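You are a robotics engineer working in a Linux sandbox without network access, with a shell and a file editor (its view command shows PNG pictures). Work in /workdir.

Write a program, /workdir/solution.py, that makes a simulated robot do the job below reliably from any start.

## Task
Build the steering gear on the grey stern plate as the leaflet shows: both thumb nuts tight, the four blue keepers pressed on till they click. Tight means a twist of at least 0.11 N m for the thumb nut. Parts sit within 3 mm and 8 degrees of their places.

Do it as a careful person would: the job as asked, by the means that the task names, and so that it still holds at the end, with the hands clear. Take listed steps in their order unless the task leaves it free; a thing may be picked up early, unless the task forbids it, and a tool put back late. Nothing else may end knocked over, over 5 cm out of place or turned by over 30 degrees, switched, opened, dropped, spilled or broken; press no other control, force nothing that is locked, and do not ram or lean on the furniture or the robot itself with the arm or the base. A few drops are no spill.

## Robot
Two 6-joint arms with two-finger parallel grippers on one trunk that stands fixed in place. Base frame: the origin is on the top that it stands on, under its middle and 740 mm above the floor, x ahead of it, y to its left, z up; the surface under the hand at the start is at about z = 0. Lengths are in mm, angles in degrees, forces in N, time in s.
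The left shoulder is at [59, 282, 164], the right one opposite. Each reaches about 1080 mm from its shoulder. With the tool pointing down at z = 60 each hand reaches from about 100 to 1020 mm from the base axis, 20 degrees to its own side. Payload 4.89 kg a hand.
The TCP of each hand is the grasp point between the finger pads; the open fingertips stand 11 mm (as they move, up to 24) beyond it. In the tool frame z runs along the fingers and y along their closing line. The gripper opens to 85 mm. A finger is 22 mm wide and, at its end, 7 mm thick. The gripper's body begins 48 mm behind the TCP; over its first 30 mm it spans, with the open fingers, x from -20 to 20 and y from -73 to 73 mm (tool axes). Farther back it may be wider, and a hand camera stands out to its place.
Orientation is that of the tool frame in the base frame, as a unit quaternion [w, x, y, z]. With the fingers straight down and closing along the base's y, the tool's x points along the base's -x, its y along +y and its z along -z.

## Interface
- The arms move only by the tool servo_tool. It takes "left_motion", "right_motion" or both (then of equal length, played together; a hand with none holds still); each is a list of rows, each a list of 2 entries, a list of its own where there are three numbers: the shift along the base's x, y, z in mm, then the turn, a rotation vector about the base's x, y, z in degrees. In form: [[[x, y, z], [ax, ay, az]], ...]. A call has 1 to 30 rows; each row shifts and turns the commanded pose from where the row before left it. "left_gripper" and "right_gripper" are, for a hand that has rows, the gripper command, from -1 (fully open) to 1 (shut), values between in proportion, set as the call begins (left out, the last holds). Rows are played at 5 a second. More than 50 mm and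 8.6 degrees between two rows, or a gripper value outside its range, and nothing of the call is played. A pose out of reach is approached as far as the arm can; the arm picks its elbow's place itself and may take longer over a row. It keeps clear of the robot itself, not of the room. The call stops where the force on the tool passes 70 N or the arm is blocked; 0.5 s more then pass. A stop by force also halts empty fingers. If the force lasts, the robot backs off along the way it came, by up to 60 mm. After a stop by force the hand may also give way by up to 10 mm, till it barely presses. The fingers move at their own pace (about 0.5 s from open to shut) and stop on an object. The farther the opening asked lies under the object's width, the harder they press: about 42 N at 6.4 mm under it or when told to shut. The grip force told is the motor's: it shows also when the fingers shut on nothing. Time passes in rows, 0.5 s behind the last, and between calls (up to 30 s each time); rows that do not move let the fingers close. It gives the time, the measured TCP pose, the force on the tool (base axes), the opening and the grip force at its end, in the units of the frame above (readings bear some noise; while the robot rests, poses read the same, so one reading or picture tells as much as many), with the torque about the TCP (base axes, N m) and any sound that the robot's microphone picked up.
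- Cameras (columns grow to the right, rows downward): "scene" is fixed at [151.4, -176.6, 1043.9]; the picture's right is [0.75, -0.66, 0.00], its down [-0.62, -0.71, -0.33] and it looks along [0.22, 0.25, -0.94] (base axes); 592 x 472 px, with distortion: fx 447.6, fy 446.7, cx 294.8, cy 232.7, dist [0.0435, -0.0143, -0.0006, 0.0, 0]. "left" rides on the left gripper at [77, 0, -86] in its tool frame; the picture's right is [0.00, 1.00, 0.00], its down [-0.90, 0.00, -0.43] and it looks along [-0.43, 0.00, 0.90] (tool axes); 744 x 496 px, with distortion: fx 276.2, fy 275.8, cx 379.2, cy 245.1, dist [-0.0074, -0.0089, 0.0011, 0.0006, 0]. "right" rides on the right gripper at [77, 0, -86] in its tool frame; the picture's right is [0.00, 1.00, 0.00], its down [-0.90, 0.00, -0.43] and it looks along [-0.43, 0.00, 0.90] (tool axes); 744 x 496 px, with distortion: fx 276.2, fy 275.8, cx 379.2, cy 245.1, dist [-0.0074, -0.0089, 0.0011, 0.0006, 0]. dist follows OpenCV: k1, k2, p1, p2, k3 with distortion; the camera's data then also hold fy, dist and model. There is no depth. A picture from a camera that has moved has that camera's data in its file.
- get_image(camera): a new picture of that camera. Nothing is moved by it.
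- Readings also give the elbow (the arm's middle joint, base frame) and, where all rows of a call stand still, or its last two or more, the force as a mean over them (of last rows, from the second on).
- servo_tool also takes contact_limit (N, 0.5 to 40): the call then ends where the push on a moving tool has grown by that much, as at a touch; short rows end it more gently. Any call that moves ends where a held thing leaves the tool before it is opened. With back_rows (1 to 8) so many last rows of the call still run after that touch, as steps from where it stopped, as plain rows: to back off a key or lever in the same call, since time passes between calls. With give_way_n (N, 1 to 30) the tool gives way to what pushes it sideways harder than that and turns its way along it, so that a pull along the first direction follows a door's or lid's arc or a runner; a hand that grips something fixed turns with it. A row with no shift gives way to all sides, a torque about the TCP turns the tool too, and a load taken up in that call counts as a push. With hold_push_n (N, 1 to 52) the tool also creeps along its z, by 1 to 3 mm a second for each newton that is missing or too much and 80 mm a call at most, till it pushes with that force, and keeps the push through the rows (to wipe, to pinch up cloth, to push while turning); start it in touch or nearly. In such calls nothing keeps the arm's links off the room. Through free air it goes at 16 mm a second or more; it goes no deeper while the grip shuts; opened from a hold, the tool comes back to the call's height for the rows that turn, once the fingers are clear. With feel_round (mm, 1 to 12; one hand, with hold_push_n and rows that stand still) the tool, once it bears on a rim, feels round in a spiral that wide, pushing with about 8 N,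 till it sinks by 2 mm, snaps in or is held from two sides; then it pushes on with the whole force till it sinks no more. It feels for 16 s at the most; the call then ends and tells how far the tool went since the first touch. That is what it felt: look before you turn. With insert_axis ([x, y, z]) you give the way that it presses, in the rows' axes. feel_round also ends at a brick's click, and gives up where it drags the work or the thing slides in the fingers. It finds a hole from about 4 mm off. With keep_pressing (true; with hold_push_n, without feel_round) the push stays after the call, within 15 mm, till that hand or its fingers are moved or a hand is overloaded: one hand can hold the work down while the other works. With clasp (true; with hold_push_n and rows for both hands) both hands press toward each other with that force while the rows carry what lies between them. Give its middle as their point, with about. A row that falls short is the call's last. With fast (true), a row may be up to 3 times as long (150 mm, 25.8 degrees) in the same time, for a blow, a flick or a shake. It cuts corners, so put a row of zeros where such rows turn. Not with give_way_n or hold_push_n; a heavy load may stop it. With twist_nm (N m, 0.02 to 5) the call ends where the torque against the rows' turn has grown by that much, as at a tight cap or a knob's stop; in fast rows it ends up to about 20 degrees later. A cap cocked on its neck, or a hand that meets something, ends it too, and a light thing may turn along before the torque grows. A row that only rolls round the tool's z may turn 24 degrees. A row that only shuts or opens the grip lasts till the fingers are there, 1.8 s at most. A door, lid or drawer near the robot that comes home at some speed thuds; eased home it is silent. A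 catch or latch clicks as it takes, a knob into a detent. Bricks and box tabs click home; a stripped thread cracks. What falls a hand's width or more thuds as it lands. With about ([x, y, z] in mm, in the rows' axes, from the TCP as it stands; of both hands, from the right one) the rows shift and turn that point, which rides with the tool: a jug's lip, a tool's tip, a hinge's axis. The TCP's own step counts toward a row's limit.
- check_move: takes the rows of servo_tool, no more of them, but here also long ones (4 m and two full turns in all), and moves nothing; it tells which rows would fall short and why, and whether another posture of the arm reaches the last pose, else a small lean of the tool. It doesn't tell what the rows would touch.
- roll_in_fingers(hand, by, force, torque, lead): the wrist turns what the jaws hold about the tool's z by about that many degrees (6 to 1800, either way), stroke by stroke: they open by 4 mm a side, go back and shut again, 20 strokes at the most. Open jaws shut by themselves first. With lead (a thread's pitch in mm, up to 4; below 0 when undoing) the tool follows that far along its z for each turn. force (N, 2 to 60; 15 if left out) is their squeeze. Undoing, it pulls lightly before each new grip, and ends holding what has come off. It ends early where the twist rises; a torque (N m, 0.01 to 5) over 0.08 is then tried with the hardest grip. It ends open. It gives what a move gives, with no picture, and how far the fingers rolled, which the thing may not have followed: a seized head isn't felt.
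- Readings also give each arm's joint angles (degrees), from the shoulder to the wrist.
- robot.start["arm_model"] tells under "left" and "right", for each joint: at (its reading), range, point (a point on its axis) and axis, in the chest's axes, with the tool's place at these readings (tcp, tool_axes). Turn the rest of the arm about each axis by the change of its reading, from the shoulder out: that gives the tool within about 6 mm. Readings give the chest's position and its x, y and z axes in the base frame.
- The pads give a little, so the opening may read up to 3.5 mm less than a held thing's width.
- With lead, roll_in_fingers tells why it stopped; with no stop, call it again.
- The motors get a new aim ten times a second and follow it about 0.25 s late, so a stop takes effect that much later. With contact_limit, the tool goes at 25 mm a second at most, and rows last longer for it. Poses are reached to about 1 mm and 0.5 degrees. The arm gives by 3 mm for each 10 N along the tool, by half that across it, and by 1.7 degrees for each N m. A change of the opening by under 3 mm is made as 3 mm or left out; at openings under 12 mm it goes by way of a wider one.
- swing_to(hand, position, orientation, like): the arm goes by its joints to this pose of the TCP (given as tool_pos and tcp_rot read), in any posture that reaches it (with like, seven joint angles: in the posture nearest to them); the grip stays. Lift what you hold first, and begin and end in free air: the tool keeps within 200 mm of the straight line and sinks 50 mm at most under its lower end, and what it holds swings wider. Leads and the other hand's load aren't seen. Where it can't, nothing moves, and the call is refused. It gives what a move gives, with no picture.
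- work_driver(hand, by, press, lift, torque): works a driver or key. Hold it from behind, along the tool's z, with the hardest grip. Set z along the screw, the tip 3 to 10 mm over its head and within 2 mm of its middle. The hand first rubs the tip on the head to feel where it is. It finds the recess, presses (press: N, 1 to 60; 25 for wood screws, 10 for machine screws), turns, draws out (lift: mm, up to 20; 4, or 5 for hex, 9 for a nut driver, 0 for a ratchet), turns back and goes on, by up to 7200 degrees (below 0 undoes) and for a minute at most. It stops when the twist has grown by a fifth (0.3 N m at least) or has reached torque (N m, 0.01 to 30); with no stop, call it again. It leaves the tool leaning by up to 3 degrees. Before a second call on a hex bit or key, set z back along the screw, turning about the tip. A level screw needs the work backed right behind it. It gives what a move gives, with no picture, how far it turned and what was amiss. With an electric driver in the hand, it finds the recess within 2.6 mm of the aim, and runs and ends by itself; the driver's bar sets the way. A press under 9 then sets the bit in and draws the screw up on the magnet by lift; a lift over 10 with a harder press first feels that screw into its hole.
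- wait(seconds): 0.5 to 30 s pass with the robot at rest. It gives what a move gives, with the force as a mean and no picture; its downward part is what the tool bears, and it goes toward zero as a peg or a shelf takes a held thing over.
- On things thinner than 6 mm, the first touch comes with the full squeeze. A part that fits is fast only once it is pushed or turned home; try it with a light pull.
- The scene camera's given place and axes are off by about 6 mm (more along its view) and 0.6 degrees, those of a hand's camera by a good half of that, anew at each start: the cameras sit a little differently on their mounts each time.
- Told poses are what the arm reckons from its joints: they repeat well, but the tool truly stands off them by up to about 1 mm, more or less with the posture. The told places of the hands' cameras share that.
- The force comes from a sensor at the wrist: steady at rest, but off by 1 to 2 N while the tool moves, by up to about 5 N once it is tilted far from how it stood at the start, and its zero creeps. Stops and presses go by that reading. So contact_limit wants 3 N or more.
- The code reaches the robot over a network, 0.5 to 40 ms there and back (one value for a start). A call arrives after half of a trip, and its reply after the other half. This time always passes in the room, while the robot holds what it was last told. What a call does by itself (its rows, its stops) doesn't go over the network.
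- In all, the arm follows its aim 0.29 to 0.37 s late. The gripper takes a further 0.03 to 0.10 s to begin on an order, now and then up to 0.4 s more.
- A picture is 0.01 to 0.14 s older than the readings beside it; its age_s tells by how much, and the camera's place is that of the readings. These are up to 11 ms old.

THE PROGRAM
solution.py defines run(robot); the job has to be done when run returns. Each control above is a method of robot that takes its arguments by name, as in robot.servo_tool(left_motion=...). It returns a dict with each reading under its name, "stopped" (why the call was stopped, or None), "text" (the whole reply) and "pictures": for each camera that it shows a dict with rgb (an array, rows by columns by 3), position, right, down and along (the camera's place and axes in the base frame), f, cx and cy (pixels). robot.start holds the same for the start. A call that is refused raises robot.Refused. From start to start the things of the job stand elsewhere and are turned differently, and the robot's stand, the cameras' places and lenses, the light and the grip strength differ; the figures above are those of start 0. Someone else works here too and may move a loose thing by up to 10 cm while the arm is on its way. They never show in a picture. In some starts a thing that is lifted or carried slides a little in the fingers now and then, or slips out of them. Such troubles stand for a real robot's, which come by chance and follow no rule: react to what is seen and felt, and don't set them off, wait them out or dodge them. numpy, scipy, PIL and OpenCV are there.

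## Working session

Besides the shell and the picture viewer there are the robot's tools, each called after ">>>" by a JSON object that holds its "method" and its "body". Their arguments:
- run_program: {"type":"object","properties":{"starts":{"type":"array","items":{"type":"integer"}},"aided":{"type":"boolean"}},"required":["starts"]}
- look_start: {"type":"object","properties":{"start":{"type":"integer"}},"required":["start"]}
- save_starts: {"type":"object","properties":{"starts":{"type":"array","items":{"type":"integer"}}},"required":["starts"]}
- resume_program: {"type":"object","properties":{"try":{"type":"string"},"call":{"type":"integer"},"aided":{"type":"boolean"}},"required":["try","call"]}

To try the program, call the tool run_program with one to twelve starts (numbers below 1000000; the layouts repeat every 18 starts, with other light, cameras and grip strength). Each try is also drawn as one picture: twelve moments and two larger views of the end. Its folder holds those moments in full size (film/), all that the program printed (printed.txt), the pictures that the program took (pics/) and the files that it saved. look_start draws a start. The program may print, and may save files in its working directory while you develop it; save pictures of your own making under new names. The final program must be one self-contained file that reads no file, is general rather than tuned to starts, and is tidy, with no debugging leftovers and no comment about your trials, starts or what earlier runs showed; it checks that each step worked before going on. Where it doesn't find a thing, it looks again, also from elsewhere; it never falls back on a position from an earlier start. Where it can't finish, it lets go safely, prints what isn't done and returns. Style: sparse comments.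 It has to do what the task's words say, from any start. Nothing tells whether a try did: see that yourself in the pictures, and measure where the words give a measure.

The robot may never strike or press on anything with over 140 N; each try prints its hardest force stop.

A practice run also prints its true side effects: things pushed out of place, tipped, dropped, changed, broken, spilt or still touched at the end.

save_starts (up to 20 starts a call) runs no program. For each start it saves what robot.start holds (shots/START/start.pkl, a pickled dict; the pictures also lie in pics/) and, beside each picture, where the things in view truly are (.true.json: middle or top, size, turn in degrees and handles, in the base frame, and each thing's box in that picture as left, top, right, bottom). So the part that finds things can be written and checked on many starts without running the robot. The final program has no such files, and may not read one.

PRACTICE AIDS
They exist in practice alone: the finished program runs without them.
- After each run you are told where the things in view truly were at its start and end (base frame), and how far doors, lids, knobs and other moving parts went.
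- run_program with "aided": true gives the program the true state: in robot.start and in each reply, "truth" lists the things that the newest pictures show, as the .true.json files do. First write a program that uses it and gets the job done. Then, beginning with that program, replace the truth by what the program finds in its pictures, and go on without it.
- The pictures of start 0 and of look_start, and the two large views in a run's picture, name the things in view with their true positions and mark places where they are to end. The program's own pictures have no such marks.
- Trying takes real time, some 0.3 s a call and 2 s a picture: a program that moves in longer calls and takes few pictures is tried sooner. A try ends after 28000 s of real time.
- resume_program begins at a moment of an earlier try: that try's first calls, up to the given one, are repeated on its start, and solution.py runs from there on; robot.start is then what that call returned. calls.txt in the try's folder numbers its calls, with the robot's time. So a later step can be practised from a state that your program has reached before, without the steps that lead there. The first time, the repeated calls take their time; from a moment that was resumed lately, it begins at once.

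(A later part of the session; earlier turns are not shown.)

```bash
cd /workdir && cat src/l_fasten.py
```

```text
# ---------------------------------------------------------------- fastening, and the whole job

NUT_GRIP_LEVEL, NUT_LIGHT_GAP, NUT_OPEN_GAP = 67.2, 18.5, 31.0
RUN_TWIST, TIGHT_TWIST, PROOF_TWIST = 0.1, 0.25, 0.18
TOPS = {"red tiller": 18, "green tiller": 18, "horn": 14, "keeper": 13}


def prod(point, azimuth, lean):
    """The leaning tool pose whose shut fingertips touch a point with their lower edge."""
    R = rot(Z, azimuth) @ rot(Y, lean) @ upright(180)
    return Pose(point - R @ (11, 0, tip_reach(0)), R)


class Builder(Fitter):
    def __init__(self, robot):
        super().__init__(robot)
        self.seats, self.centred = leaflet_seats(), False

    def wrench(self, centre, nut):
        """The arm that can turn widest round a nut, its upright pose in mid turn, and half of the turn."""
        tools, things = [Pose(centre, upright(yaw)) for yaw in range(0, 360, 5)], self.things(nut)
        free = [finger_room(tool, 22, things) > 1.5 and hand_room(tool, 22, things) > 3 for tool in tools]
        for half in (120, 90, 60, 50, 45, 40, 30, 20):
            options = []
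            for arm, (i, tool) in itertools.product(self.arms, enumerate(tools)):
                q = arm.joints(tool)
                if q is not None and abs(q[5]) + half < 165 and np.roll(free, half // 5 - i)[:2 * half // 5 + 1].all():
                    options.append((self.strain(arm, tool), arm, tool))
            for strain, arm, tool in sorted(options, key=lambda option: option[0]):
                turns = [tool.turned(rot(Z, turn)) for turn in np.linspace(-half, half, 9)]
                if strain < np.inf and all(self.clear(arm, pose, hand=False, alone=True) for pose in turns):
                    self.make_way(arm, turns, 30)
                    return arm, tool, half
        raise Trouble("there is no room to turn the nut")

    def tighten(self, seat):
        """Runs a nut down in strokes with a light grip, tightens it with a hard one, and tries whether it holds."""
        nut = seat.part
        arm, tool, half = self.wrench(self.plate.pose((*seat.at[:2], NUT_GRIP_LEVEL + tip_reach(21))), nut)
        arm.grip(NUT_OPEN_GAP)
        self.travel(arm, tool.shifted(Z * 25))
        if arm.feel(-Z * 25, 4, 5):
            self.spurned.append((arm, tool))
            raise Trouble("the fingers met something on the way to the nut")
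        turned, stiff = 0, False
        while not seat.fast and turned < 4500:
            back = wrap(heading(arm.aim.R[:, 0]) - heading(tool.R[:, 0])) - half
            arm.roll(back, 23.5, NUT_OPEN_GAP, np.clip(tool.p - arm.aim.p, -3, 3))
            if stiff:
                stiff, stroke = arm.roll(min(2 * half - 10, 50), 2, 0, twist_nm=TIGHT_TWIST)
                if stiff:
                    arm.rest(1.0)
                    held, slip = arm.roll(8, 1, 0, twist_nm=PROOF_TWIST)
                    seat.fast = held and slip < 4
            else:
                stiff, stroke = arm.roll(2 * half, 23.5, NUT_LIGHT_GAP, -0.8 * Z, twist_nm=RUN_TWIST)
                stiff |= turned > 2600
                if arm.gap < 19:
                    arm.grip(0)
            turned += max(stroke, 30)
            if arm.gap < 17:
                self.unseat(seat)
                raise Trouble("the nut isn't on its stud")
        arm.grip(NUT_OPEN_GAP)
        arm.move(backed(arm.aim, 35), step=8)
        nut.pose = self.aim_for(seat, nut.pose)
        score = self.measure(nut, [], spreads(0.3, 0.3, 3, 0.5, 0.5, 4), 5)
        if not seat.fast or score > 0.6 and self.height(seat, nut) > 3:
            seat.fast = False
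            raise Trouble("the nut doesn't get tight on the servo")

    def stance(self, points, support, keeper):
        """The arm and pose to hold the support down at one point, and the other's pose to press the keeper at the next."""
        options = {}
        for arm, role in itertools.product(self.arms, (0, 1)):
            options[arm, role], things = [], self.things(self.seats[0].part, *(support, keeper)[:role + 1])
            for azimuth, lean in itertools.product(range(0, 360, 20), (15, 25, 35, 45, 55)):
                pose = prod(points[role], azimuth, lean)
                cost = self.strain(arm, pose) + (lean / 100) ** 2
                if cost < np.inf and min(leeway(body, things, 5) for body in gripper_at(pose.shifted(-Z * 3 * role), 0)) > 2:
                    balls = np.delete(arm.balls(arm.joints(pose), 0), LINK_BALLS + np.array([0, 1, 4, 5]), 0)
                    options[arm, role].append((cost, pose, balls))
        pairs = []
        for arm in self.arms:
            for (a, hold, own), (b, press, theirs) in itertools.product(options[arm, 0], options[self.other(arm), 1]):
                room = (cdist(own[:, :3], theirs[:, :3]) - own[:, 3:] - theirs[:, 3]).min()
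                apart = gripper_at(hold, 0)[0].clearance(gripper_at(press, 0)[0], 9) if room > 8 else 0
                if apart > 4:
                    pairs.append((a + b - min(room, 25) / 100 - min(apart, 9) / 40, (arm, hold, press)))
        if not pairs:
            raise Trouble("there is no room to press the keeper on")
        return min(pairs, key=lambda pair: pair[0])[1]

    def press_on(self, seat):
        """One hand holds the hub down, so that the arm stays level, while the other presses the keeper till it clicks."""
        keeper, (support,) = seat.part, seat.supports()
        away = unit((support.pose.p - keeper.pose.p) * (1, 1, 0))

        def points():
            return np.array([support.pose(Z * TOPS[support.name]) + 4.5 * away, keeper.pose(Z * TOPS["keeper"])])

        planned = points()
        holder, hold, press = self.stance(planned, support, keeper)
        presser = self.other(holder)
        self.spurned.append((presser, press))
        for arm in self.arms:
            arm.grip(0)
            arm.clicked = False
        self.make_way(holder, [backed(hold, 50), hold], 25)
        self.travel(holder, backed(hold, 50))
        self.travel(presser, backed(press, 50), shoo=False)
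        if self.measure(keeper, [support], spreads(1.5, 1.5, 1, 1, 1, 4), 6) < 0.55 or not self.sits(seat, keeper):
            raise Trouble("the keeper doesn't show on its pin")
        hold, press = [pose.shifted(shift + Z * rise) for pose, shift, rise in zip((hold, press), points() - planned, (3, 5))]
        holder.glide(backed(hold, 12), hold, step=10)
        presser.glide(backed(press, 12), press, step=10)
        holder.read(presser.rest())
        zeros = holder.force, presser.force
        if not holder.feel(-Z * 8, 0.7, 3):
            raise Trouble(f"the fingers don't meet the {support.name}")
        for push in (12, 32, 32):
            holder.bear(zeros[0], 2 * away - Z * push)
        for _ in range(16):
            load = presser.force - zeros[1]
            if load[2] > 22 or presser.at.p[2] < press.p[2] - 10:
                break
            presser.move(presser.aim.shifted(load * (1, 1, 0) / 8 - Z * 1.3), step=0.8)
            presser.rest()
            if presser.clicked:
                seat.fast = True
                break
        for arm, pose in ((presser, press), (holder, hold)):
            arm.move(pose, step=1.5)
            arm.move(backed(pose, 45), step=15)
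        seat.fast |= holder.clicked or presser.clicked
        score = self.measure(keeper, [support], spreads(1, 1, 1, 1, 1, 4), 4)
        if not seat.fast or score < 0.55:
            raise Trouble("the keeper hasn't clicked on")

    def straighten(self, seat, tolerance):
        """Turns a tiller or the horn by its hub to midships, with all that is linked to it; tells whether it is there."""
        part = seat.part
        for attempt in range(4):
            goal = part.pose.turned(rot(Z, heading(self.plate.pose.R[:, 0]) - heading(part.pose.R[:, 0])))
            if part.pose.gap_to(goal)[1] < tolerance * (1 + attempt / 3):
                return True
            self.costs = {}
            plan = self.plan(part, goal, (0,), 12, self.things(part))
            if not plan:
                break
            arm = plan.arm
            self.take(part, plan)
            turn = wrap(heading(self.plate.pose.R[:, 0]) - heading(part.pose.R[:, 0]))
            arm.move(*[arm.aim.turned(rot(Z, turn * share), part.pose.p) for share in np.linspace(0, 1, 5)[1:]], turn=2)
            self.release(arm)
            self.review()
        return False

    def centre(self):
        self.review()
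        green = next(seat for seat in self.seats if seat.kind == "green tiller")
        if all(seat.part for seat in self.seats):
            self.centred = self.straighten(green, 0.9)
        if not self.centred:
            raise Trouble("the gear doesn't stand amidships")

    def unseat(self, seat):
        """Gives up a seat's part, and what was fitted on it, to be looked for anew."""
        for other in self.seats:
            if other.part and any(below is seat for below, _ in other.on):
                self.unseat(other)
        self.lose(seat.part)
        seat.part, seat.fast, self.centred = None, False, False

    def review(self):
        """Looks which parts are in their seats, up to the first empty one, and how the linkage has swung."""
        def best(poses):
            near = self.things(seat.part)
            bodies = [refit(Body(SHAPES[seat.kind], pose, seat.kind), views, near, 5) for pose in poses]
            scores = [agreement(views, body, near, slack=1.0) for body in bodies]
            scores = [score * min(1, count / 60) * self.sits(seat, body) for body, (score, count) in zip(bodies, scores)]
            return bodies[np.argmax(scores)], max(scores)

        views = self.look_round(self.plate.pose((-50, 0, 0)), 200, 55)
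        fit(views, [], [self.plate], self.things(self.plate), reach=4)
        awaited = next((seat for seat in self.seats if not seat.part), None)
        for seat in self.seats:
            if not seat.part and not (seat is awaited and seat.kind in self.missing() and all(seat.supports())):
                continue
            pose = seat.part.pose if seat.part else seat.pose(self.plate.pose)
            poses = [pose] + [self.aim_for(seat, pose).shifted(Z * rise) for rise in (0, 4)]
            found, score = best(poses)
            if score < 0.75 and seat.kind in SWINGING:
                found, score = best(poses + [pose.turned(rot(Z, yaw)) for yaw in range(-180, 180, 5)])
            carrying = any(other.part and below is seat for other in self.seats for below, _ in other.on)
            if not seat.part and score > 0.7:
                seat.part = found
                self.parts.append(found)
                self.fitted.append(found)
            if seat.part and score > 0.5:
                seat.part.pose, seat.part.views = found.pose, views
            elif seat.part and not (seat.fast or carrying):
                self.unseat(seat)

    def next_step(self):
        """What the leaflet asks for next, in words and as a call."""
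        for seat in self.seats:
            if not seat.part:
                return f"fit the {seat.kind}", functools.partial(self.fit_in_line, seat)
            if seat.kind == "nut" and not seat.fast:
                return "tighten the nut", functools.partial(self.tighten, seat)
        for seat in self.seats:
            if seat.kind == "keeper" and not seat.fast:
                return "press the keeper on", functools.partial(self.press_on, seat)
        return None if self.centred else ("centre the linkage", self.centre)

    def fit_in_line(self, seat):
        for below, _ in seat.on if seat.kind in LINKS else ():
            if below.part:
                self.straighten(below, 6)
        if all(seat.supports()):
            self.fit_part(seat)

    def build(self):
        self.find_fixtures()
        self.search()
        self.work()

    def work(self):
        """Takes the steps in turn; after trouble it looks at how things stand, and goes on from there."""
        failures = collections.Counter()
        while step := self.next_step():
            words, call = step
            try:
                call()
                self.spurned = []
            except Trouble as trouble:
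                print(f"Trouble while trying to {words}: {trouble}")
                progress = sum(bool(seat.part) + seat.fast for seat in self.seats)
                failures[progress] += 1
                if failures[progress] > 5 or failures.total() > 25:
                    return
                by_plate = min(self.plate.distance(np.array([arm.at.p * (1, 1, 0) for arm in self.arms]))) < 120
                self.recover()
                if by_plate:
                    self.review()

    def finish(self):
        """Takes the hands clear and tells what isn't done."""
        self.recover()
        undone = [f"a {seat.kind} isn't fitted" for seat in self.seats if not seat.part]
        undone += [f"a {seat.kind} isn't fast" for seat in self.seats
                   if seat.part and seat.kind in ("nut", "keeper") and not seat.fast]
        undone += [] if self.centred else ["the linkage isn't centred"]
        print("Not done: " + "; ".join(undone) if undone else "The steering gear is built.")


def run(robot):
    builder = Builder(robot)
    try:
        builder.build()
    except Exception as trouble:
        print(f"Stopped: {trouble!r}")
    builder.finish()
```

```bash
cd /workdir && cat src/a_geom.py src/b_shape.py src/c_parts.py
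```

```text
"""Builds the model boat's steering gear on the stern plate (lengths in mm, angles in degrees)."""
import collections
import functools
import itertools
import re

import cv2
import numpy as np
from scipy import linalg, ndimage
from scipy.spatial.distance import cdist
from scipy.spatial.transform import Rotation

X, Y, Z = np.eye(3)
DOWN = np.diag([-1.0, 1.0, -1.0])
SIDES = ("left", "right")


class Trouble(Exception):
    """A step didn't work."""


# ---------------------------------------------------------------- geometry

def unit(v):
    v = np.asarray(v, float)
    return v / np.linalg.norm(v, axis=-1, keepdims=True)


def spin(vector):
    """Rotation matrix of a rotation vector in radians."""
    return cv2.Rodrigues(np.asarray(vector, float))[0]


def rot(axis, degrees):
    return spin(unit(axis) * np.radians(degrees))


def rotvec(matrix):
    return Rotation.from_matrix(matrix).as_rotvec()


def between(a, b):
    """The least rotation that takes direction a to direction b."""
    axis = np.cross(a, b)
    if np.linalg.norm(axis) < 1e-9:
        return np.eye(3) if np.dot(a, b) > 0 else rot(np.cross(a, X if abs(a[0]) < 0.9 else Y), 180)
    return rot(axis, angle(a, b))


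def angle(a, b):
    return np.degrees(np.arccos(np.clip(unit(a) @ unit(b), -1, 1)))


def heading(v):
    return np.degrees(np.arctan2(v[1], v[0]))


def wrap(degrees, period=360.0):
    return (degrees + period / 2) % period - period / 2


class Pose:
    def __init__(self, p=(0, 0, 0), R=None):
        self.p = np.array(p, float)
        self.R = np.eye(3) if R is None else np.array(R, float)

    def __matmul__(self, other):
        return Pose(self.p + self.R @ other.p, self.R @ other.R)

    def __call__(self, points):
        return np.asarray(points, float) @ self.R.T + self.p

    def local(self, points):
        return (np.asarray(points, float) - self.p) @ self.R

    def inv(self):
        return Pose(-self.p @ self.R, self.R.T)

    def shifted(self, shift):
        return Pose(self.p + shift, self.R)

    def turned(self, R, about=None):
        about = self.p if about is None else np.asarray(about, float)
        return Pose(about + R @ (self.p - about), R @ self.R)

    def gap_to(self, other):
        """Distance and angle to another pose."""
        return np.linalg.norm(other.p - self.p), np.degrees(np.linalg.norm(rotvec(other.R @ self.R.T)))


# ---------------------------------------------------------------- shapes

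def spaced(length, step):
    count = max(2, int(length / step + 0.37))
    return (np.arange(count) + 0.5) / count


class Shape:
    """Boxes (x0, x1, y0, y1, z0, z1) and upright cylinders (x, y, radius, z0, z1).

    Rings (x, y, radius, z, side) are the rims of holes, and lines (start, end, side) further edges,
    seen from above (side 1) or from below (-1).
    """

    def __init__(self, boxes=(), cylinders=(), rings=(), lines=(), step=1.5):
        self.boxes = np.array(boxes, float).reshape(-1, 6)
        self.cylinders = np.array(cylinders, float).reshape(-1, 5)
        self.bores = np.array(list({ring[:3] for ring in rings}), float).reshape(-1, 3)
        self.step = step
        lines = list(lines)
        for box in self.boxes:
            for ends in itertools.combinations(itertools.product(*box.reshape(3, 2)), 2):
                if np.count_nonzero(np.subtract(*ends)) == 1:
                    lines.append((*ends, 0))
        rings = list(rings) + [(x, y, r, z, 0) for x, y, r, *ends in self.cylinders for z in ends]
        points, tangents, sides = [], [], []
        for a, b, side in lines:
            d = np.subtract(b, a)
            t = spaced(np.linalg.norm(d), step)
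            points.append(a + t[:, None] * d)
            tangents.append(np.tile(unit(d), (len(t), 1)))
            sides.append(np.full(len(t), side))
        for x, y, r, z, side in rings:
            t = 2 * np.pi * spaced(max(2 * np.pi * r, 12 * min(step, 4)), step)
            points.append(np.c_[x + r * np.cos(t), y + r * np.sin(t), np.full(len(t), z)])
            tangents.append(np.c_[-np.sin(t), np.cos(t), 0 * t])
            sides.append(np.full(len(t), side))
        points, tangents, sides = np.vstack(points), np.vstack(tangents), np.concatenate(sides)
        keep = (sides != 0) | self.creased(points, tangents)
        self.points, self.tangents, self.sides = points[keep], tangents[keep], sides[keep]
        self.low, self.high = self.points.min(0), self.points.max(0)
        self.middle = (self.low + self.high) / 2
        self.radius = np.linalg.norm(self.points - self.middle, axis=1).max()

    def balls(self):
        """A few balls (x, y, z, radius) that cover the shape."""
        cells = np.floor((self.points - self.low) / 17).astype(int)
        groups = [self.points[(cells == cell).all(1)] for cell in np.unique(cells, axis=0)]
        return np.array([(*(g.min(0) + g.max(0)) / 2, np.linalg.norm(np.ptp(g, axis=0)) / 2 + 2) for g in groups])

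    def creased(self, points, tangents):
        """Which points lie on a true edge rather than on a flat face or inside."""
        first = np.where(np.abs(tangents[:, 2:]) > 0.5, X, Z)
        second = np.cross(tangents, first)
        inside = sum(self.distance(points + 0.2 * (np.cos(a) * first + np.sin(a) * second)) < 0
                     for a in np.radians(np.arange(22.5, 360, 45)))
        return (inside != 4) & (inside < 8)

    def edges(self, eye):
        """Edge points and tangents, with the cylinders' outlines as seen from eye, and which face it."""
        points, tangents = [self.points], [self.tangents]
        for x, y, r, z0, z1 in self.cylinders:
            d = eye[:2] - (x, y)
            spread = np.arccos(min(1.0, r / max(np.hypot(*d), 1e-6)))
            z = z0 + (z1 - z0) * spaced(z1 - z0, self.step)
            for a in np.arctan2(d[1], d[0]) + np.array([-spread, spread]):
                points.append(np.c_[np.full(len(z), x + r * np.cos(a)), np.full(len(z), y + r * np.sin(a)), z])
                tangents.append(np.tile(Z, (len(z), 1)))
        points = np.vstack(points)
        facing = np.ones(len(points), bool)
        facing[:len(self.sides)] = self.sides * (eye[2] - self.points[:, 2]) >= 0
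        return points, np.vstack(tangents), facing

    def spans(self, eye, rays, grow=0.0):
        """For each ray from eye and each solid: where along it the ray enters and leaves."""
        rays = np.where(np.abs(rays) < 1e-9, 1e-9, rays)
        near, far = [], []
        if len(self.boxes):
            a = (self.boxes[:, 0::2] - grow - eye) / rays[:, None]
            b = (self.boxes[:, 1::2] + grow - eye) / rays[:, None]
            near.append(np.minimum(a, b).max(2))
            far.append(np.maximum(a, b).min(2))
        if len(self.cylinders):
            c = self.cylinders
            offset = eye[:2] - c[:, :2]
            square = (rays[:, :2] ** 2).sum(1)[:, None]
            mid = -(rays[:, :2] @ offset.T) / square
            rest = mid ** 2 - ((offset ** 2).sum(1) - (c[:, 2] + grow) ** 2) / square
            half = np.where(rest > 0, np.sqrt(np.abs(rest)), -1.0)
            a, b = (c[:, 3] - grow - eye[2]) / rays[:, 2:], (c[:, 4] + grow - eye[2]) / rays[:, 2:]
            near.append(np.maximum(mid - half, np.minimum(a, b)))
            far.append(np.minimum(mid + half, np.maximum(a, b)))
        return np.hstack(near), np.hstack(far)

    def hides(self, eye, points, grow=-0.05, slack=0.0):
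        rays = points - eye
        near, far = self.spans(eye, rays, grow)
        end = 1 - slack / np.linalg.norm(rays, axis=1, keepdims=True)
        return ((near < far) & (near < end) & (far > 0)).any(1)

    def distance(self, points):
        """Signed distance from points to the shape."""
        best = np.full(len(points), np.inf)
        if len(self.boxes):
            d = np.maximum(self.boxes[:, 0::2] - points[:, None], points[:, None] - self.boxes[:, 1::2])
            best = (np.linalg.norm(np.maximum(d, 0), axis=2) + np.minimum(d.max(2), 0)).min(1)
        if len(self.cylinders):
            c = self.cylinders
            a = np.linalg.norm(points[:, None, :2] - c[:, :2], axis=2) - c[:, 2]
            b = np.maximum(c[:, 3] - points[:, 2:], points[:, 2:] - c[:, 4])
            d = np.hypot(np.maximum(a, 0), np.maximum(b, 0)) + np.minimum(np.maximum(a, b), 0)
            best = np.minimum(best, d.min(1))
        for x, y, radius in self.bores:
            best = np.maximum(best, radius - np.hypot(points[:, 0] - x, points[:, 1] - y))
        return best


class Body:
    """A shape at a pose, with the views that show it there."""

    def __init__(self, shape, pose, name=""):
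        self.shape, self.pose, self.name, self.views = shape, pose, name, []

    @property
    def middle(self):
        return self.pose(self.shape.middle)

    @property
    def points(self):
        return self.pose(self.shape.points)

    def distance(self, points, limit=np.inf):
        """Signed distances of points; those farther off than limit only get a lower bound."""
        local = self.pose.local(points)
        result = np.maximum(self.shape.low - local, local - self.shape.high).max(1)
        near = result < limit
        if near.any():
            result[near] = self.shape.distance(local[near])
        return result

    def clearance(self, other, limit=15.0):
        apart = np.linalg.norm(self.middle - other.middle) - self.shape.radius - other.shape.radius
        if apart > limit:
            return limit
        return min(limit, self.distance(other.points, limit).min(), other.distance(self.points, limit).min())


# ---------------------------------------------------------------- the kit
# The plate's frame lies on the mat between the rudder tubes, with x towards the rounded end.

TUBES = ((0, 50), (0, -50))
STUDS = ((-100, -1), (-100, 81))
ARM_THICK, PIN_TOP = 4.5, 19.0


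def square(half, z, side):
    corners = [(-half, -half, z), (half, -half, z), (half, half, z), (-half, half, z)]
    return [(corners[i - 1], corners[i], side) for i in range(4)]


def tiller_shape(length, pins):
    return Shape([(-length, 0, -5.8, 5.8, 0, ARM_THICK)],
                 [(0, 0, 8, 0, 17.8), (0, 0, 2.9, -32.7, 0)]
                 + [(-x, 0, 2.2, ARM_THICK, 18.6) for x in pins], step=1.2)


def link_shape(half):
    return Shape([(-half, half, -4.5, 4.5, 0, 4.3)], [(x, 0, 7, 0, 4.3) for x in (-half, half)],
                 [(x, 0, 2.8, z, side) for x in (-half, half) for z, side in ((4.3, 1), (0, -1))], step=1.2)


PLATE = Shape(
    [(-129.8, -20, -99.7, 99.7, 0, 12), (-20, 34.6, -45, 59.7, 0, 12), (-20, -5.4, 59.7, 99.7, 0, 12),
     (-118.5, -115.4, 6.5, 73.5, 12, 27.2), (-84.6, -81.5, 6.5, 73.5, 12, 27.2),
     (-118.5, -81.5, 6.5, 9.6, 12, 27.2), (-118.5, -81.5, 70.4, 73.5, 12, 27.2)],
    [(-20, -45, 54.6, 0, 12), (-5.4, 59.7, 40, 0, 12)] + [(*at, 10.85, 12, 53.7) for at in TUBES]
    + [(*at, 5.95, 12, 48) for at in STUDS] + [(*at, 2, 48, 63.5) for at in STUDS],
    [(*at, 6.15, 53, 1) for at in TUBES]
    + [(*at, 2.9, 12.8, 1) for at in ((25, 0), (-45, 90), (-45, -90), (-120, -90))], step=2.5)

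STANDS = Shape(
    [(-125, 55, 135, 225, 0, 3.8), (-125, 55, -235, -138, 0, 3.8)],
    [(35, 180, 7, 3.8, 37.7), (35, -165, 7, 3.8, 37.7), (-105, 155, 2.4, 3.8, 12.5), (-105, 205, 1.7, 3.8, 9.5),
     (-105, -160, 1.7, 3.8, 9.5), (-105, -215, 2.4, 3.8, 12.5)], step=3)
RACK = Shape([(66, 150, 26, 34, 0, 11.9), (66, 150, -34, -26, 0, 11.9), (103, 113, -26, 26, 0, 3.8)], step=2)

# The leaflet's frame lies on the middle of its foot edge, with x up its face and z out of it.
LEAFLET_SLOPE, LEAFLET_FOOT = 60.2, 5.0
LEAFLET_FACE = Shape([(0, 298, -210, 210, -2, 0)],
                     lines=[((7, -202, 0), (7, 202, 0), 1)] + [((7, y, 0), (260, y, 0), 1) for y in (-202, 202)], step=8)
LEAFLET = Shape([(-2, 300, -212, 212, -180, 1.5)], step=8)

# Round the work place, in the plate's frame: the wall with its sill, and the neighbouring kits with their leaflets.
SURROUNDS = [(400, 600, -1300, 1300, 1500), (-400, 400, 345, 1100, 45), (100, 400, 430, 1100, 290),
             (-400, 400, -1300, -670, 70), (160, 400, -1300, -740, 290)]

TRUNK = Shape([(-115, 74, -40, 40, 75, 135)], [(0, 0, 53, 0, 75), (60, 420, 92, 0, 60), (60, -420, 92, 0, 60)], step=6)

SHAPES = {
    "servo": Shape([(-14.6, 14.6, -29.9, 29.9, 0, 46.3), (-11, 11, -48, 48, 36, 39.1),
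                    (-3, 3, -17, -11, 52, 63.5)], [(0, -14, 10, 46.3, 51.7)],
                   [(0, y, 3, z, side) for y in (-41, 41) for z, side in ((39.1, 1), (36, -1))]),
    "nut": Shape([], [(0, 0, 5.8, 0, 9.5), (0, 0, 11, 9.5, 22)],
                 [(0, 0, 2.2, 22, 1), (0, 0, 2.2, 0, -1)], step=1),
    "bush": Shape([], [(0, 0, 5.9, 0.3, 18.4), (0, 0, 9.5, 18.4, 27.7)],
                  [(0, 0, 3.2, 27.2, 1), (0, 0, 3.2, 0.3, -1)], step=1),
    "red tiller": tiller_shape(47, (40,)),
    "green tiller": tiller_shape(77, (40, 70)),
    "horn": Shape([(-8.05, 8.05, -8.05, 8.05, 0, 14), (8, 37, -6, 6, 0, ARM_THICK)],
                  [(30, 0, 2.35, ARM_THICK, 19)], lines=square(3.15, 14, 1) + square(3.15, 0, -1), step=1),
    "tie bar": link_shape(50),
    "drag link": link_shape(38),
    "keeper": Shape([], [(0, 0, 6.85, 0.2, 12.7)], [(0, 0, 2.8, 0.2, -1)], step=1),
}
KIT = {"drag link": 1, "tie bar": 1, "red tiller": 1, "green tiller": 1, "servo": 1, "bush": 2, "keeper": 4, "horn": 1, "nut": 2}
ROUND, LINKS, TILLERS = ("nut", "bush", "keeper"), ("tie bar", "drag link"), ("red tiller", "green tiller")
SWINGING = (*TILLERS, "horn")


# ---------------------------------------------------------------- the gripper

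CAMERA_CASE = Shape([(38, 100, -14, 14, -126, -100), (66, 96, -14, 14, -100, -84)], step=7)


def tip_reach(gap):
    """How far the fingertips stand beyond the TCP at an opening."""
    return np.sqrt(57.15 ** 2 - (gap / 2 - 5) ** 2) - 32.9


@functools.lru_cache(maxsize=None)
def gripper_shapes(gap):
    """The fingers, the rest of the hand, and its camera."""
    def both(half_width, inner, outer, z0, z1):
        return [(-half_width, half_width, inner, outer, z0, z1), (-half_width, half_width, -outer, -inner, z0, z1)]

    h, tip = gap / 2, tip_reach(gap)
    fingers = Shape(both(11, h, h + 7.5, tip - 38, tip) + both(8, h + 7.5, h + 13.5, tip - 38, tip - 6), step=2)
    links = both(12, h, h + 25, tip - 44, tip - 37)
    for back in (56, 68, 80, 92, 104):
        outer = np.interp(back, (54, 90), (h + 32, max(68, h + 31)))
        links += both(20, max(0.0, h * (110 - back) / 70 - 8), outer, tip - back, tip - back + 12)
    hand = Shape(links + [(-20, 20, -40, 40, -104, -48), (-55, -34, -19, 19, -121, -82)], [(0, 0, 38, -200, -103)],
                 step=7)
    return fingers, hand, CAMERA_CASE


def gripper_at(pose, gap):
    return [Body(shape, pose, "gripper") for shape in gripper_shapes(round(gap * 2) / 2)]
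```

```bash
cd /workdir && cat src/d_vision.py src/e_arm.py
```

```text
# ---------------------------------------------------------------- pictures and edge fitting

def nudge(step):
    return Pose(step[:3], spin(step[3:]))


def spreads(*values):
    """Information matrix for spreads of three shifts (mm) and three turns (degrees)."""
    values = np.array(values, float)
    values[3:] = np.radians(values[3:])
    return np.diag(values ** -2)


def spreads_in(frame, *values):
    axes = np.kron(np.eye(2), frame)
    return axes @ spreads(*values) @ axes.T


ARM_SCATTER = spreads(0.4, 0.4, 0.4, 0.1, 0.1, 0.1)
MOUNT_SCATTER = spreads(3, 3, 5, 0.4, 0.4, 0.4)


def in_sight(eye, points, bodies, balls):
    """Which points neither the bodies nor the balls hide from the eye."""
    lengths = np.linalg.norm(points - eye, axis=1, keepdims=True)
    rays = (points - eye) / lengths

    def through(centres, radii):
        along = np.clip(rays @ (centres - eye).T, 0, lengths)
        return ((centres - eye) ** 2).sum(1) - 2 * along * (rays @ (centres - eye).T) + along ** 2 < radii ** 2

    seen = ~through(balls[:, :3], balls[:, 3]).any(1)
    bodies = list(bodies)
    if bodies:
        near = through(np.array([b.middle for b in bodies]), np.array([b.shape.radius + 1 for b in bodies]))
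        for body, test in zip(bodies, near.T):
            test = test & seen
            if test.any():
                grow, slack = (0.6, 0.3) if body.name == "gripper" else (-0.1, 0.6)
                seen[test] = ~body.shape.hides(body.pose.local(eye), body.pose.local(points[test]), grow, slack)
    return seen


class Mount:
    """How a hand's camera truly sits, how it shows the plate's grey, and how far its arm's reckoning is off."""

    def __init__(self):
        self.error = np.zeros(6)
        self.bias = np.zeros(3)
        self.grey = np.full(3, 170.0, np.float32)


class View:
    """A picture with its camera; blockers and balls are the robot's own parts that may show in it."""

    def __init__(self, picture, mount, blockers=(), balls=()):
        u, _, vt = np.linalg.svd(np.array([picture["right"], picture["down"], picture["along"]], float).T)
        self.told = Pose(picture["position"], u @ vt)
        self.mount, self.own = mount, np.zeros(6)
        self.blockers, self.balls = list(blockers), np.reshape(balls, (-1, 4))
        self.focus = np.array([picture["f"], picture.get("fy", picture["f"])], float)
        self.centre = np.array([picture["cx"], picture["cy"]], float)
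        self.dist = np.array(picture.get("dist", np.zeros(5)), float)
        self.rgb = np.asarray(picture["rgb"], np.uint8)
        self.size = np.array(self.rgb.shape[1::-1])
        smooth = self.smooth()
        self.noise = max(0.8, float(np.median(np.linalg.norm(smooth[::3, 1:] - smooth[::3, :-1], axis=2))))

    @functools.lru_cache(maxsize=10)
    def smooth(self):
        return cv2.GaussianBlur(self.rgb.astype(np.float32), (0, 0), 0.6)

    @property
    def pose(self):
        return (self.told @ nudge(self.mount.error + self.own)).shifted(self.mount.bias)

    def pixels(self, local):
        depth = np.maximum(local[..., 2], 1.0)
        x, y = local[..., 0] / depth, local[..., 1] / depth
        k1, k2, p1, p2, k3 = self.dist
        r = np.minimum(x * x + y * y, 3.0)
        grow = 1 + r * (k1 + r * (k2 + r * k3))
        bent = np.stack([x * grow + 2 * p1 * x * y + p2 * (r + 2 * x * x),
                         y * grow + p1 * (r + 2 * y * y) + 2 * p2 * x * y], -1)
        return bent * self.focus + self.centre

    def project(self, points):
        return self.pixels(self.pose.local(points))

    def rays(self, pixels):
        matrix = np.array([[self.focus[0], 0, self.centre[0]], [0, self.focus[1], self.centre[1]], [0, 0, 1]])
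        flat = cv2.undistortPoints(np.asarray(pixels, float).reshape(-1, 1, 2), matrix, self.dist)[:, 0]
        return unit(np.c_[flat, np.ones(len(flat))] @ self.pose.R.T)

    def on_level(self, pixels, z):
        rays, eye = self.rays(pixels), self.pose.p
        return eye + rays * ((z - eye[2]) / np.minimum(rays[:, 2:], -1e-3))

    def scale(self, point):
        """Pixels to the millimetre at a point."""
        return self.focus[0] / max(self.pose.local(point)[2], 1.0)

    def shows(self, points, others=(), border=4):
        """Which points lie in the picture, unhidden by the robot and by the other bodies."""
        points = np.reshape(points, (-1, 3))
        pose = self.pose
        local = pose.local(points)
        uv = self.pixels(local)
        seen = (local[:, 2] > 20) & (uv > border).all(1) & (uv < self.size - 1 - border).all(1)
        seen[seen] = in_sight(pose.p, points[seen], itertools.chain(self.blockers, others), self.balls)
        return seen

    def depths(self, bodies, step=3):
        """For every few pixels: how far off and how high the first known thing is, and which (-1 table, -2 robot)."""
        grid = np.stack(np.meshgrid(*[np.arange(step // 2, n + step // 2, step) for n in self.size]), -1)
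        rays, eye = self.rays(grid), self.pose.p
        depth, which = eye[2] / np.maximum(-rays[:, 2], 1e-3), np.full(len(rays), -1)
        for i, body in list(enumerate(bodies)) + [(-2, body) for body in self.blockers]:
            to = body.middle - eye
            along = np.maximum(rays @ to, 0)
            test = np.flatnonzero(to @ to - along ** 2 < (body.shape.radius + 3) ** 2)
            near, far = body.shape.spans(body.pose.local(eye), rays[test] @ body.pose.R, 1.5)
            hit = np.where((near < far) & (far > 0), near, np.inf).min(1)
            first = hit < depth[test]
            depth[test[first]], which[test[first]] = hit[first], i
        for *centre, radius in self.balls:
            to = centre - eye
            hit = (rays @ to > 0) & (to @ to - (rays @ to) ** 2 < (radius + 8) ** 2)
            depth[hit], which[hit] = 0, -2
        return [values.reshape(grid.shape[:2]) for values in (depth, eye[2] + depth * rays[:, 2], which)]

    def outline(self, body, others=()):
        """A body's visible edge points, their pixels and their normals in the picture."""
        eye = body.pose.local(self.pose.p)
        points, tangents, seen = body.shape.edges(eye)
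        seen[seen] = ~body.shape.hides(eye, points[seen])
        points, tangents = body.pose(points[seen]), tangents[seen] @ body.pose.R.T
        seen = self.shows(points, others) & (np.abs((unit(points - self.pose.p) * tangents).sum(1)) < 0.97)
        points, tangents = points[seen], tangents[seen]
        uv = self.project(points)
        along = self.project(points + 0.05 * tangents) - uv
        return points, uv, unit(along[:, ::-1] * (1, -1))

    def edges_near(self, image, uv, normals, reach):
        """Offsets and strengths (0 to 1) of the edges that cross each point's normal."""
        steps = np.arange(-reach - 1, reach + 1.01, 0.5)
        profile = 0
        for side in (-1, 0, 1):
            at = (uv + side * normals[:, ::-1] * (1, -1))[:, None] + steps[:, None] * normals[:, None]
            at = at.astype(np.float32)
            profile = profile + cv2.remap(image, at[..., 0], at[..., 1], cv2.INTER_CUBIC,
                                          borderMode=cv2.BORDER_REPLICATE) / 3
        slope = np.linalg.norm(profile[:, 2:] - profile[:, :-2], axis=2)
        before, peak, after = slope[:, :-2], slope[:, 1:-1], slope[:, 2:]
        offsets = steps[2:-2] + 0.25 * (before - after) / np.minimum(before - 2 * peak + after, -1e-6)
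        strength = np.maximum(peak / self.noise - 1.5, 0)
        is_peak = (peak >= before) & (peak > after)
        return np.where(is_peak, offsets, 0), np.where(is_peak, strength / (strength + 4), 0)


def fit(views, loose, fixed=(), others=(), reach=6.0, mounts=False, cameras=True):
    """Moves bodies, and the cameras a little, till the bodies' edges lie on edges in the pictures.

    loose pairs each body that may move with the information matrix of its present pose. Fixed bodies
    steady the cameras; others only hide things. With mounts, the cameras' mounts are found too.
    """
    bodies = [body for body, _ in loose] + list(fixed)
    starts = [(body.middle, body.pose.R) for body, _ in loose]
    shared = list({id(view.mount): view.mount for view in views}.values()) if mounts else []
    first_view = len(loose) + len(shared)
    prior = linalg.block_diag(*[info for _, info in loose], *[MOUNT_SCATTER] * len(shared),
                              *[ARM_SCATTER * (1 if cameras else 1e4)] * len(views))
    images = [view.smooth() for view in views]
    for span in np.geomspace(reach, 2.0, max(2, round(1.5 + 1.6 * np.log(reach / 2)))):
        slopes, offsets, strengths = [], [], []
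        for (i, view), (j, body) in itertools.product(enumerate(views), enumerate(bodies)):
            points, uv, normals = view.outline(body, [b for b in itertools.chain(bodies, others) if b is not body])
            if len(points) < 3:
                continue
            pose = view.pose
            local = pose.local(points)
            pull = np.c_[normals, -(normals * local[:, :2]).sum(1) / local[:, 2]] * view.focus[0] / local[:, 2:]
            slope = np.zeros((len(points), len(prior) // 6, 6))
            slope[:, first_view + i] = -np.c_[pull, np.cross(local, pull)]
            if mounts:
                slope[:, len(loose) + shared.index(view.mount)] = slope[:, first_view + i]
            if j < len(loose):
                pull = pull @ pose.R.T
                slope[:, j] = np.c_[pull, np.cross(points - body.middle, pull)]
            found = view.edges_near(images[i], uv, normals, span)
            slopes.append(slope.reshape(len(points), -1))
            offsets.append(found[0])
            strengths.append(found[1])
        if not slopes:
            return
        slope, offsets, strengths = np.vstack(slopes), np.vstack(offsets), np.vstack(strengths) ** 2
        moved = np.concatenate([np.r_[body.middle - p, rotvec(body.pose.R @ R.T)]
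                                for (body, _), (p, R) in zip(loose, starts)]
                               + [mount.error for mount in shared] + [view.own * cameras for view in views])
        step = np.zeros(len(prior))
        for width in np.geomspace(span / 2, max(span / 4.5, 0.55), 5):
            near = strengths * np.exp(-0.5 * ((offsets - (slope @ step)[:, None]) / width) ** 2)
            total = near.sum(1) + 1e-9
            weight = total / (total + 0.15) / (0.6 + 0.5 * width ** 2)
            aim = (near * offsets).sum(1) / total
            step = np.linalg.solve(slope.T @ (slope * weight[:, None]) + prior, slope.T @ (weight * aim) - prior @ moved)
        step = step.reshape(-1, 6)
        for (body, _), move in zip(loose, step):
            body.pose = body.pose.turned(spin(move[3:]), body.middle).shifted(move[:3])
        for mount, move in zip(shared, step[len(loose):]):
            mount.error += move
        for view, move in zip(views, step[first_view:]):
            view.own += move * cameras


def agreement(views, body, others=(), slack=0.8):
    """How well a body's edges show in the pictures (0 to 1), and how many edge points were in view."""
    scores = [np.zeros(0)]
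    for view in views:
        _, uv, normals = view.outline(body, [b for b in others if b is not body])
        if len(uv):
            offsets, strengths = view.edges_near(view.smooth(), uv, normals, 2.5)
            scores.append((np.minimum(1, 2 * strengths) * np.exp(-0.5 * (offsets / slack) ** 2)).max(1))
    scores = np.concatenate(scores)
    return (scores.mean() if len(scores) else 0.0), len(scores)


# ---------------------------------------------------------------- arms

UPPER_ARM, FOREARM, WRIST_OFFSET, WRIST_LINK, TOOL_LENGTH = 425.0, 392.2, 133.3, 99.7, 242.0
CAMERA = Pose((77, 0, -86), np.array([[0, 1, 0], [-0.903, 0, -0.43], [-0.43, 0, 0.903]]).T)
STILL = [[0, 0, 0], [0, 0, 0]]
STIFFNESS = np.array([6.7, 6.7, 3.4])


def upright(yaw):
    return rot(Z, yaw) @ DOWN


def stepped(pose, row):
    return pose.turned(spin(np.radians(row[1]))).shifted(row[0])


class Arm:
    """One arm: its kinematics, its commanded and measured pose, and its plain moves."""

    def __init__(self, robot, side):
        self.robot, self.side = robot, side
        model = robot.start["arm_model"][side]
        self.base = np.add(model["point"][0], robot.start["chest position"])
        self.limits = np.delete(np.array(model["range"], float), 2, 0) + (4, -4)
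        self.limits[4] = (18, 162)
        self.mirror = np.diag([1.0, 1.0 if side == "left" else -1.0, 1.0])
        self.mount = Mount()
        self.held, self.grasp, self.width, self.taken, self.booked = None, None, 0.0, None, []
        self.clicked = False
        self.read(robot.start)
        self.aim = self.at
        self.opening = self.gap

    def read(self, reply):
        side = self.side
        w, x, y, z = reply[side + "_tcp_rot"]
        self.at = Pose(reply[side + "_tool_pos"] + self.mount.bias, Rotation.from_quat([x, y, z, w]).as_matrix())
        self.force = np.array(reply[side + "_force"], float)
        self.gap = float(reply[side + "_finger_gap"])
        self.clicked |= bool(re.search("heard.*(snap|click)", reply["text"]))
        if self.held:
            self.held.pose = self.at @ self.grasp
        return reply

    def joints(self, pose, strict=True):
        """Joint angles for a tool pose with the elbow up, or None; if strict, well inside their limits."""
        R = self.mirror @ pose.R @ self.mirror
        wrist = self.mirror @ (pose.p - self.base) - TOOL_LENGTH * R[:, 2]
        out = np.hypot(*wrist[:2])
        if out < WRIST_OFFSET + (40 if strict else 20):
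            return None
        q1 = -heading(wrist) - np.degrees(np.arcsin(WRIST_OFFSET / out))
        back = rot(Z, q1)
        wrist, R = back @ wrist, back @ R
        q5 = 90 + np.degrees(np.arcsin(np.clip(R[1, 2], -1, 1)))
        pitch = np.arctan2(-R[0, 2], -R[2, 2])
        x, z = wrist[0] - WRIST_LINK * np.cos(pitch), wrist[2] + WRIST_LINK * np.sin(pitch)
        bend = (x * x + z * z - UPPER_ARM ** 2 - FOREARM ** 2) / (2 * UPPER_ARM * FOREARM)
        if abs(bend) > (0.95 if strict else 0.99):
            return None
        q3 = np.arccos(bend)
        q2 = np.arctan2(x, z) - np.arctan2(FOREARM * np.sin(q3), UPPER_ARM + FOREARM * bend)
        q6 = heading((rot(X, 90 - q5) @ spin(-Y * pitch) @ R @ DOWN)[:, 0])
        q = np.array([wrap(q1), *np.degrees([q2, q3, q2 + q3 - pitch]), q5, q6])
        slack = -2.0 if strict else 3.5
        return q if ((q > self.limits[:, 0] - slack) & (q < self.limits[:, 1] + slack)).all() else None

    def forward(self, q):
        """The tool pose at joint angles, and balls (x, y, z, radius) that cover the arm's links."""
        a, b, pitch = np.radians([q[1], q[1] + q[2], q[1] + q[2] - q[3]])
        elbow = UPPER_ARM * np.array([np.sin(a), 0, np.cos(a)])
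        first = elbow + FOREARM * np.array([np.sin(b), 0, np.cos(b)])
        second = first - Y * WRIST_OFFSET
        link = np.array([np.cos(pitch), 0, -np.sin(pitch)])
        third = second + WRIST_LINK * link
        R = spin(Y * pitch) @ rot(X, q[4] - 90) @ rot(Z, q[5]) @ DOWN
        tool = R[:, 2]
        rods = ((-Z * 120, Z * 20, 64, 3), (-Y * 60, -Y * 150, 62, 2), (-Y * 138, elbow - Y * 138, 50, 8),
                (elbow - Y * 150, elbow, 62, 3), (elbow, first, 44, 8), (first + Y * 25, second, 44, 4),
                (second - 25 * link, third, 44, 3), (third - 25 * tool, third + 130 * tool, 42, 5))
        turn = self.mirror @ rot(Z, -q[0])
        balls = np.vstack([np.c_[np.linspace(start, end, count) @ turn.T + self.base, np.full(count, radius)]
                           for start, end, radius, count in rods])
        return Pose(turn @ (third + TOOL_LENGTH * tool) + self.base, turn @ R @ self.mirror), balls

    def rows(self, poses, step=45.0, turn=8.3):
        """Rows through the poses, in tenths of a millimetre and of a degree."""
        rows, last = [], self.aim
        for pose in poses:
            distance, swing = last.gap_to(pose)
            for left in range(int(max(1, np.ceil(distance / step - 0.1), np.ceil(swing / turn - 0.01))), 0, -1):
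                row = np.round([(pose.p - last.p) / left, np.degrees(rotvec(pose.R @ last.R.T)) / left], 1)
                last = stepped(last, row)
                rows.append(row.tolist())
        return rows

    def allowed(self, poses):
        """Whether the robot itself would let the tool pass through these poses."""
        poses = [poses[i] for i in np.unique(np.linspace(0, len(poses) - 1, 26).round().astype(int))]
        try:
            reply = self.robot.check_move(**{self.side + "_motion": self.rows(poses, 2000, 160)})
        except self.robot.Refused:
            return False
        return "fall short" not in reply["text"]

    def play(self, rows, gap=None, **options):
        """Plays rows, keeping track of the commanded pose; tells why they were stopped, if they were."""
        if gap is not None:
            self.opening = gap
            options[self.side + "_gripper"] = float(np.clip(1 - gap / 42.6, -1, 1))
        for i in range(0, len(rows), 30):
            part = rows[i:i + 30]
            stopped = self.read(self.robot.servo_tool(**{self.side + "_motion": part}, **options))["stopped"]
            if stopped:
                line = np.sum([row[0] for row in part], axis=0)
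                rest = self.at.p - self.aim.p
                if "row's line" in stopped and line.any() and np.linalg.norm(np.cross(rest, unit(line))) < 2:
                    turning = np.any([row[1] for row in part]) and self.aim.gap_to(self.at)[1] > 0.5
                    self.aim = Pose(self.aim.p + unit(line) * (rest @ unit(line)), self.at.R if turning else self.aim.R)
                else:
                    self.aim = self.at
                return stopped
            self.aim = functools.reduce(stepped, part, self.aim)
        return None

    def move(self, *poses, step=45.0, turn=8.3, gap=None, **options):
        return self.play(self.rows(poses, step, turn), gap, **options)

    def glide(self, *poses, **options):
        """A move through free air that has to arrive."""
        stopped = self.move(*poses, **options)
        off, askew = self.aim.gap_to(self.at)
        if not stopped and (off > 1.5 or askew > 1):
            self.rest()
            off, askew = self.aim.gap_to(self.at)
        if stopped or off > 3 or askew > 2:
            self.aim = self.at
            raise Trouble(f"the {self.side} arm didn't arrive: {stopped}")
        blend = spin(0.25 * rotvec(self.at.R @ self.aim.R.T))
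        self.aim = self.aim.turned(blend).shifted(0.25 * (self.at.p - self.aim.p))

    def follow(self, route):
        """Glides along a route; where it meets something, it goes back a little the way it came."""
        route = [self.aim, *route]
        try:
            self.glide(*route[1:])
        except Trouble as trouble:
            if re.search("blocked|passed its limit", str(trouble)):
                reached = np.argmin([sum(pose.gap_to(self.at)) for pose in route])
                self.move(*(route[:reached][::-1][:3] or route[:1]), step=15, turn=3)
            raise

    def rest(self, seconds=0.5):
        return self.read(self.robot.wait(seconds=seconds))

    def grip(self, gap):
        self.play([STILL], gap)

    def holds(self):
        return max(1.0, self.width - 5) < self.gap < self.width + 2.5

    def zigzag(self):
        """Shifts that come down on a place from side to side, which keeps the joints from sticking short of it."""
        across = unit(np.cross(Z, self.aim.p - self.base))
        return [side * across + up * Z for side, up in ((2, 6), (-1.5, 4.5), (1, 3), (-0.6, 1.5), (0, 0))]

    def steer(self, poses):
        """Goes through the poses, and once more if the last was missed."""
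        self.glide(*poses, step=8, turn=3)
        error = (poses[-1].p - self.at.p) * (1, 1, 0)
        if np.linalg.norm(error) > 0.25:
            self.glide(*[pose.shifted(0.6 * error) for pose in poses], step=8, turn=3)

    def roll(self, degrees, pace, gap, shift=(0, 0, 0), **options):
        """Sets the fingers, then turns the upright tool clockwise; tells whether a twist stopped it, and how far it got."""
        first, start = np.clip(degrees, -min(pace, 8), min(pace, 8)), self.aim
        count = int(np.ceil(abs(degrees - first) / pace))
        rows = [STILL, [np.round(shift, 1).tolist(), [0, 0, round(-first, 1)]]]
        rows += [[[0, 0, 0], [0, 0, round((first - degrees) / count, 1)]] for _ in range(count)]
        stopped = self.play(rows, gap, **options) or ""
        if stopped and not re.search("torque grew|left the tool", stopped):
            raise Trouble(f"the {self.side} arm was stopped: {stopped}")
        return "torque grew" in stopped, degrees / 2 + wrap(heading(start.R[:, 0]) - heading(self.at.R[:, 0]) - degrees / 2)

    def feel(self, shift, step, limit):
        """Moves straight on till the push has grown by limit; tells whether it has."""
        stopped = self.move(self.aim.shifted(shift), step=step, contact_limit=limit)
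        if stopped and "as much as was asked" not in stopped:
            raise Trouble(f"the {self.side} arm was stopped: {stopped}")
        return bool(stopped)

    def bear(self, zero, push):
        """Shifts the aim so that the tool, which touches something, pushes with about this force."""
        R = self.aim.R
        self.move(self.aim.shifted(R @ ((push + self.force - zero) @ R / STIFFNESS)), step=2)

    def bodies(self):
        return gripper_at(self.at, self.gap)

    def balls(self, q, gap=None):
        """Balls that cover the arm's links, its hand and what that holds."""
        pose, links = self.forward(q)
        h = (self.opening if gap is None else gap) / 2
        tip = tip_reach(2 * h)
        hand = [(0, side * y, z, r) for side in (1, -1)
                for y, z, r in ((h + 4, tip - 7, 15), (h + 9, tip - 29, 17), (h + 15, tip - 55, 25), (42, -80, 32))]
        hand += [(0, 0, -66, 29), (80, 0, -105, 29), (50, 0, -113, 23), (-43, 0, -101, 30)]
        if self.held:
            hand += [(*self.grasp(ball[:3]), ball[3]) for ball in self.held.shape.balls]
        hand = np.array(hand)
        return np.vstack([links, np.c_[pose(hand[:, :3]), hand[:, 3]]])
```

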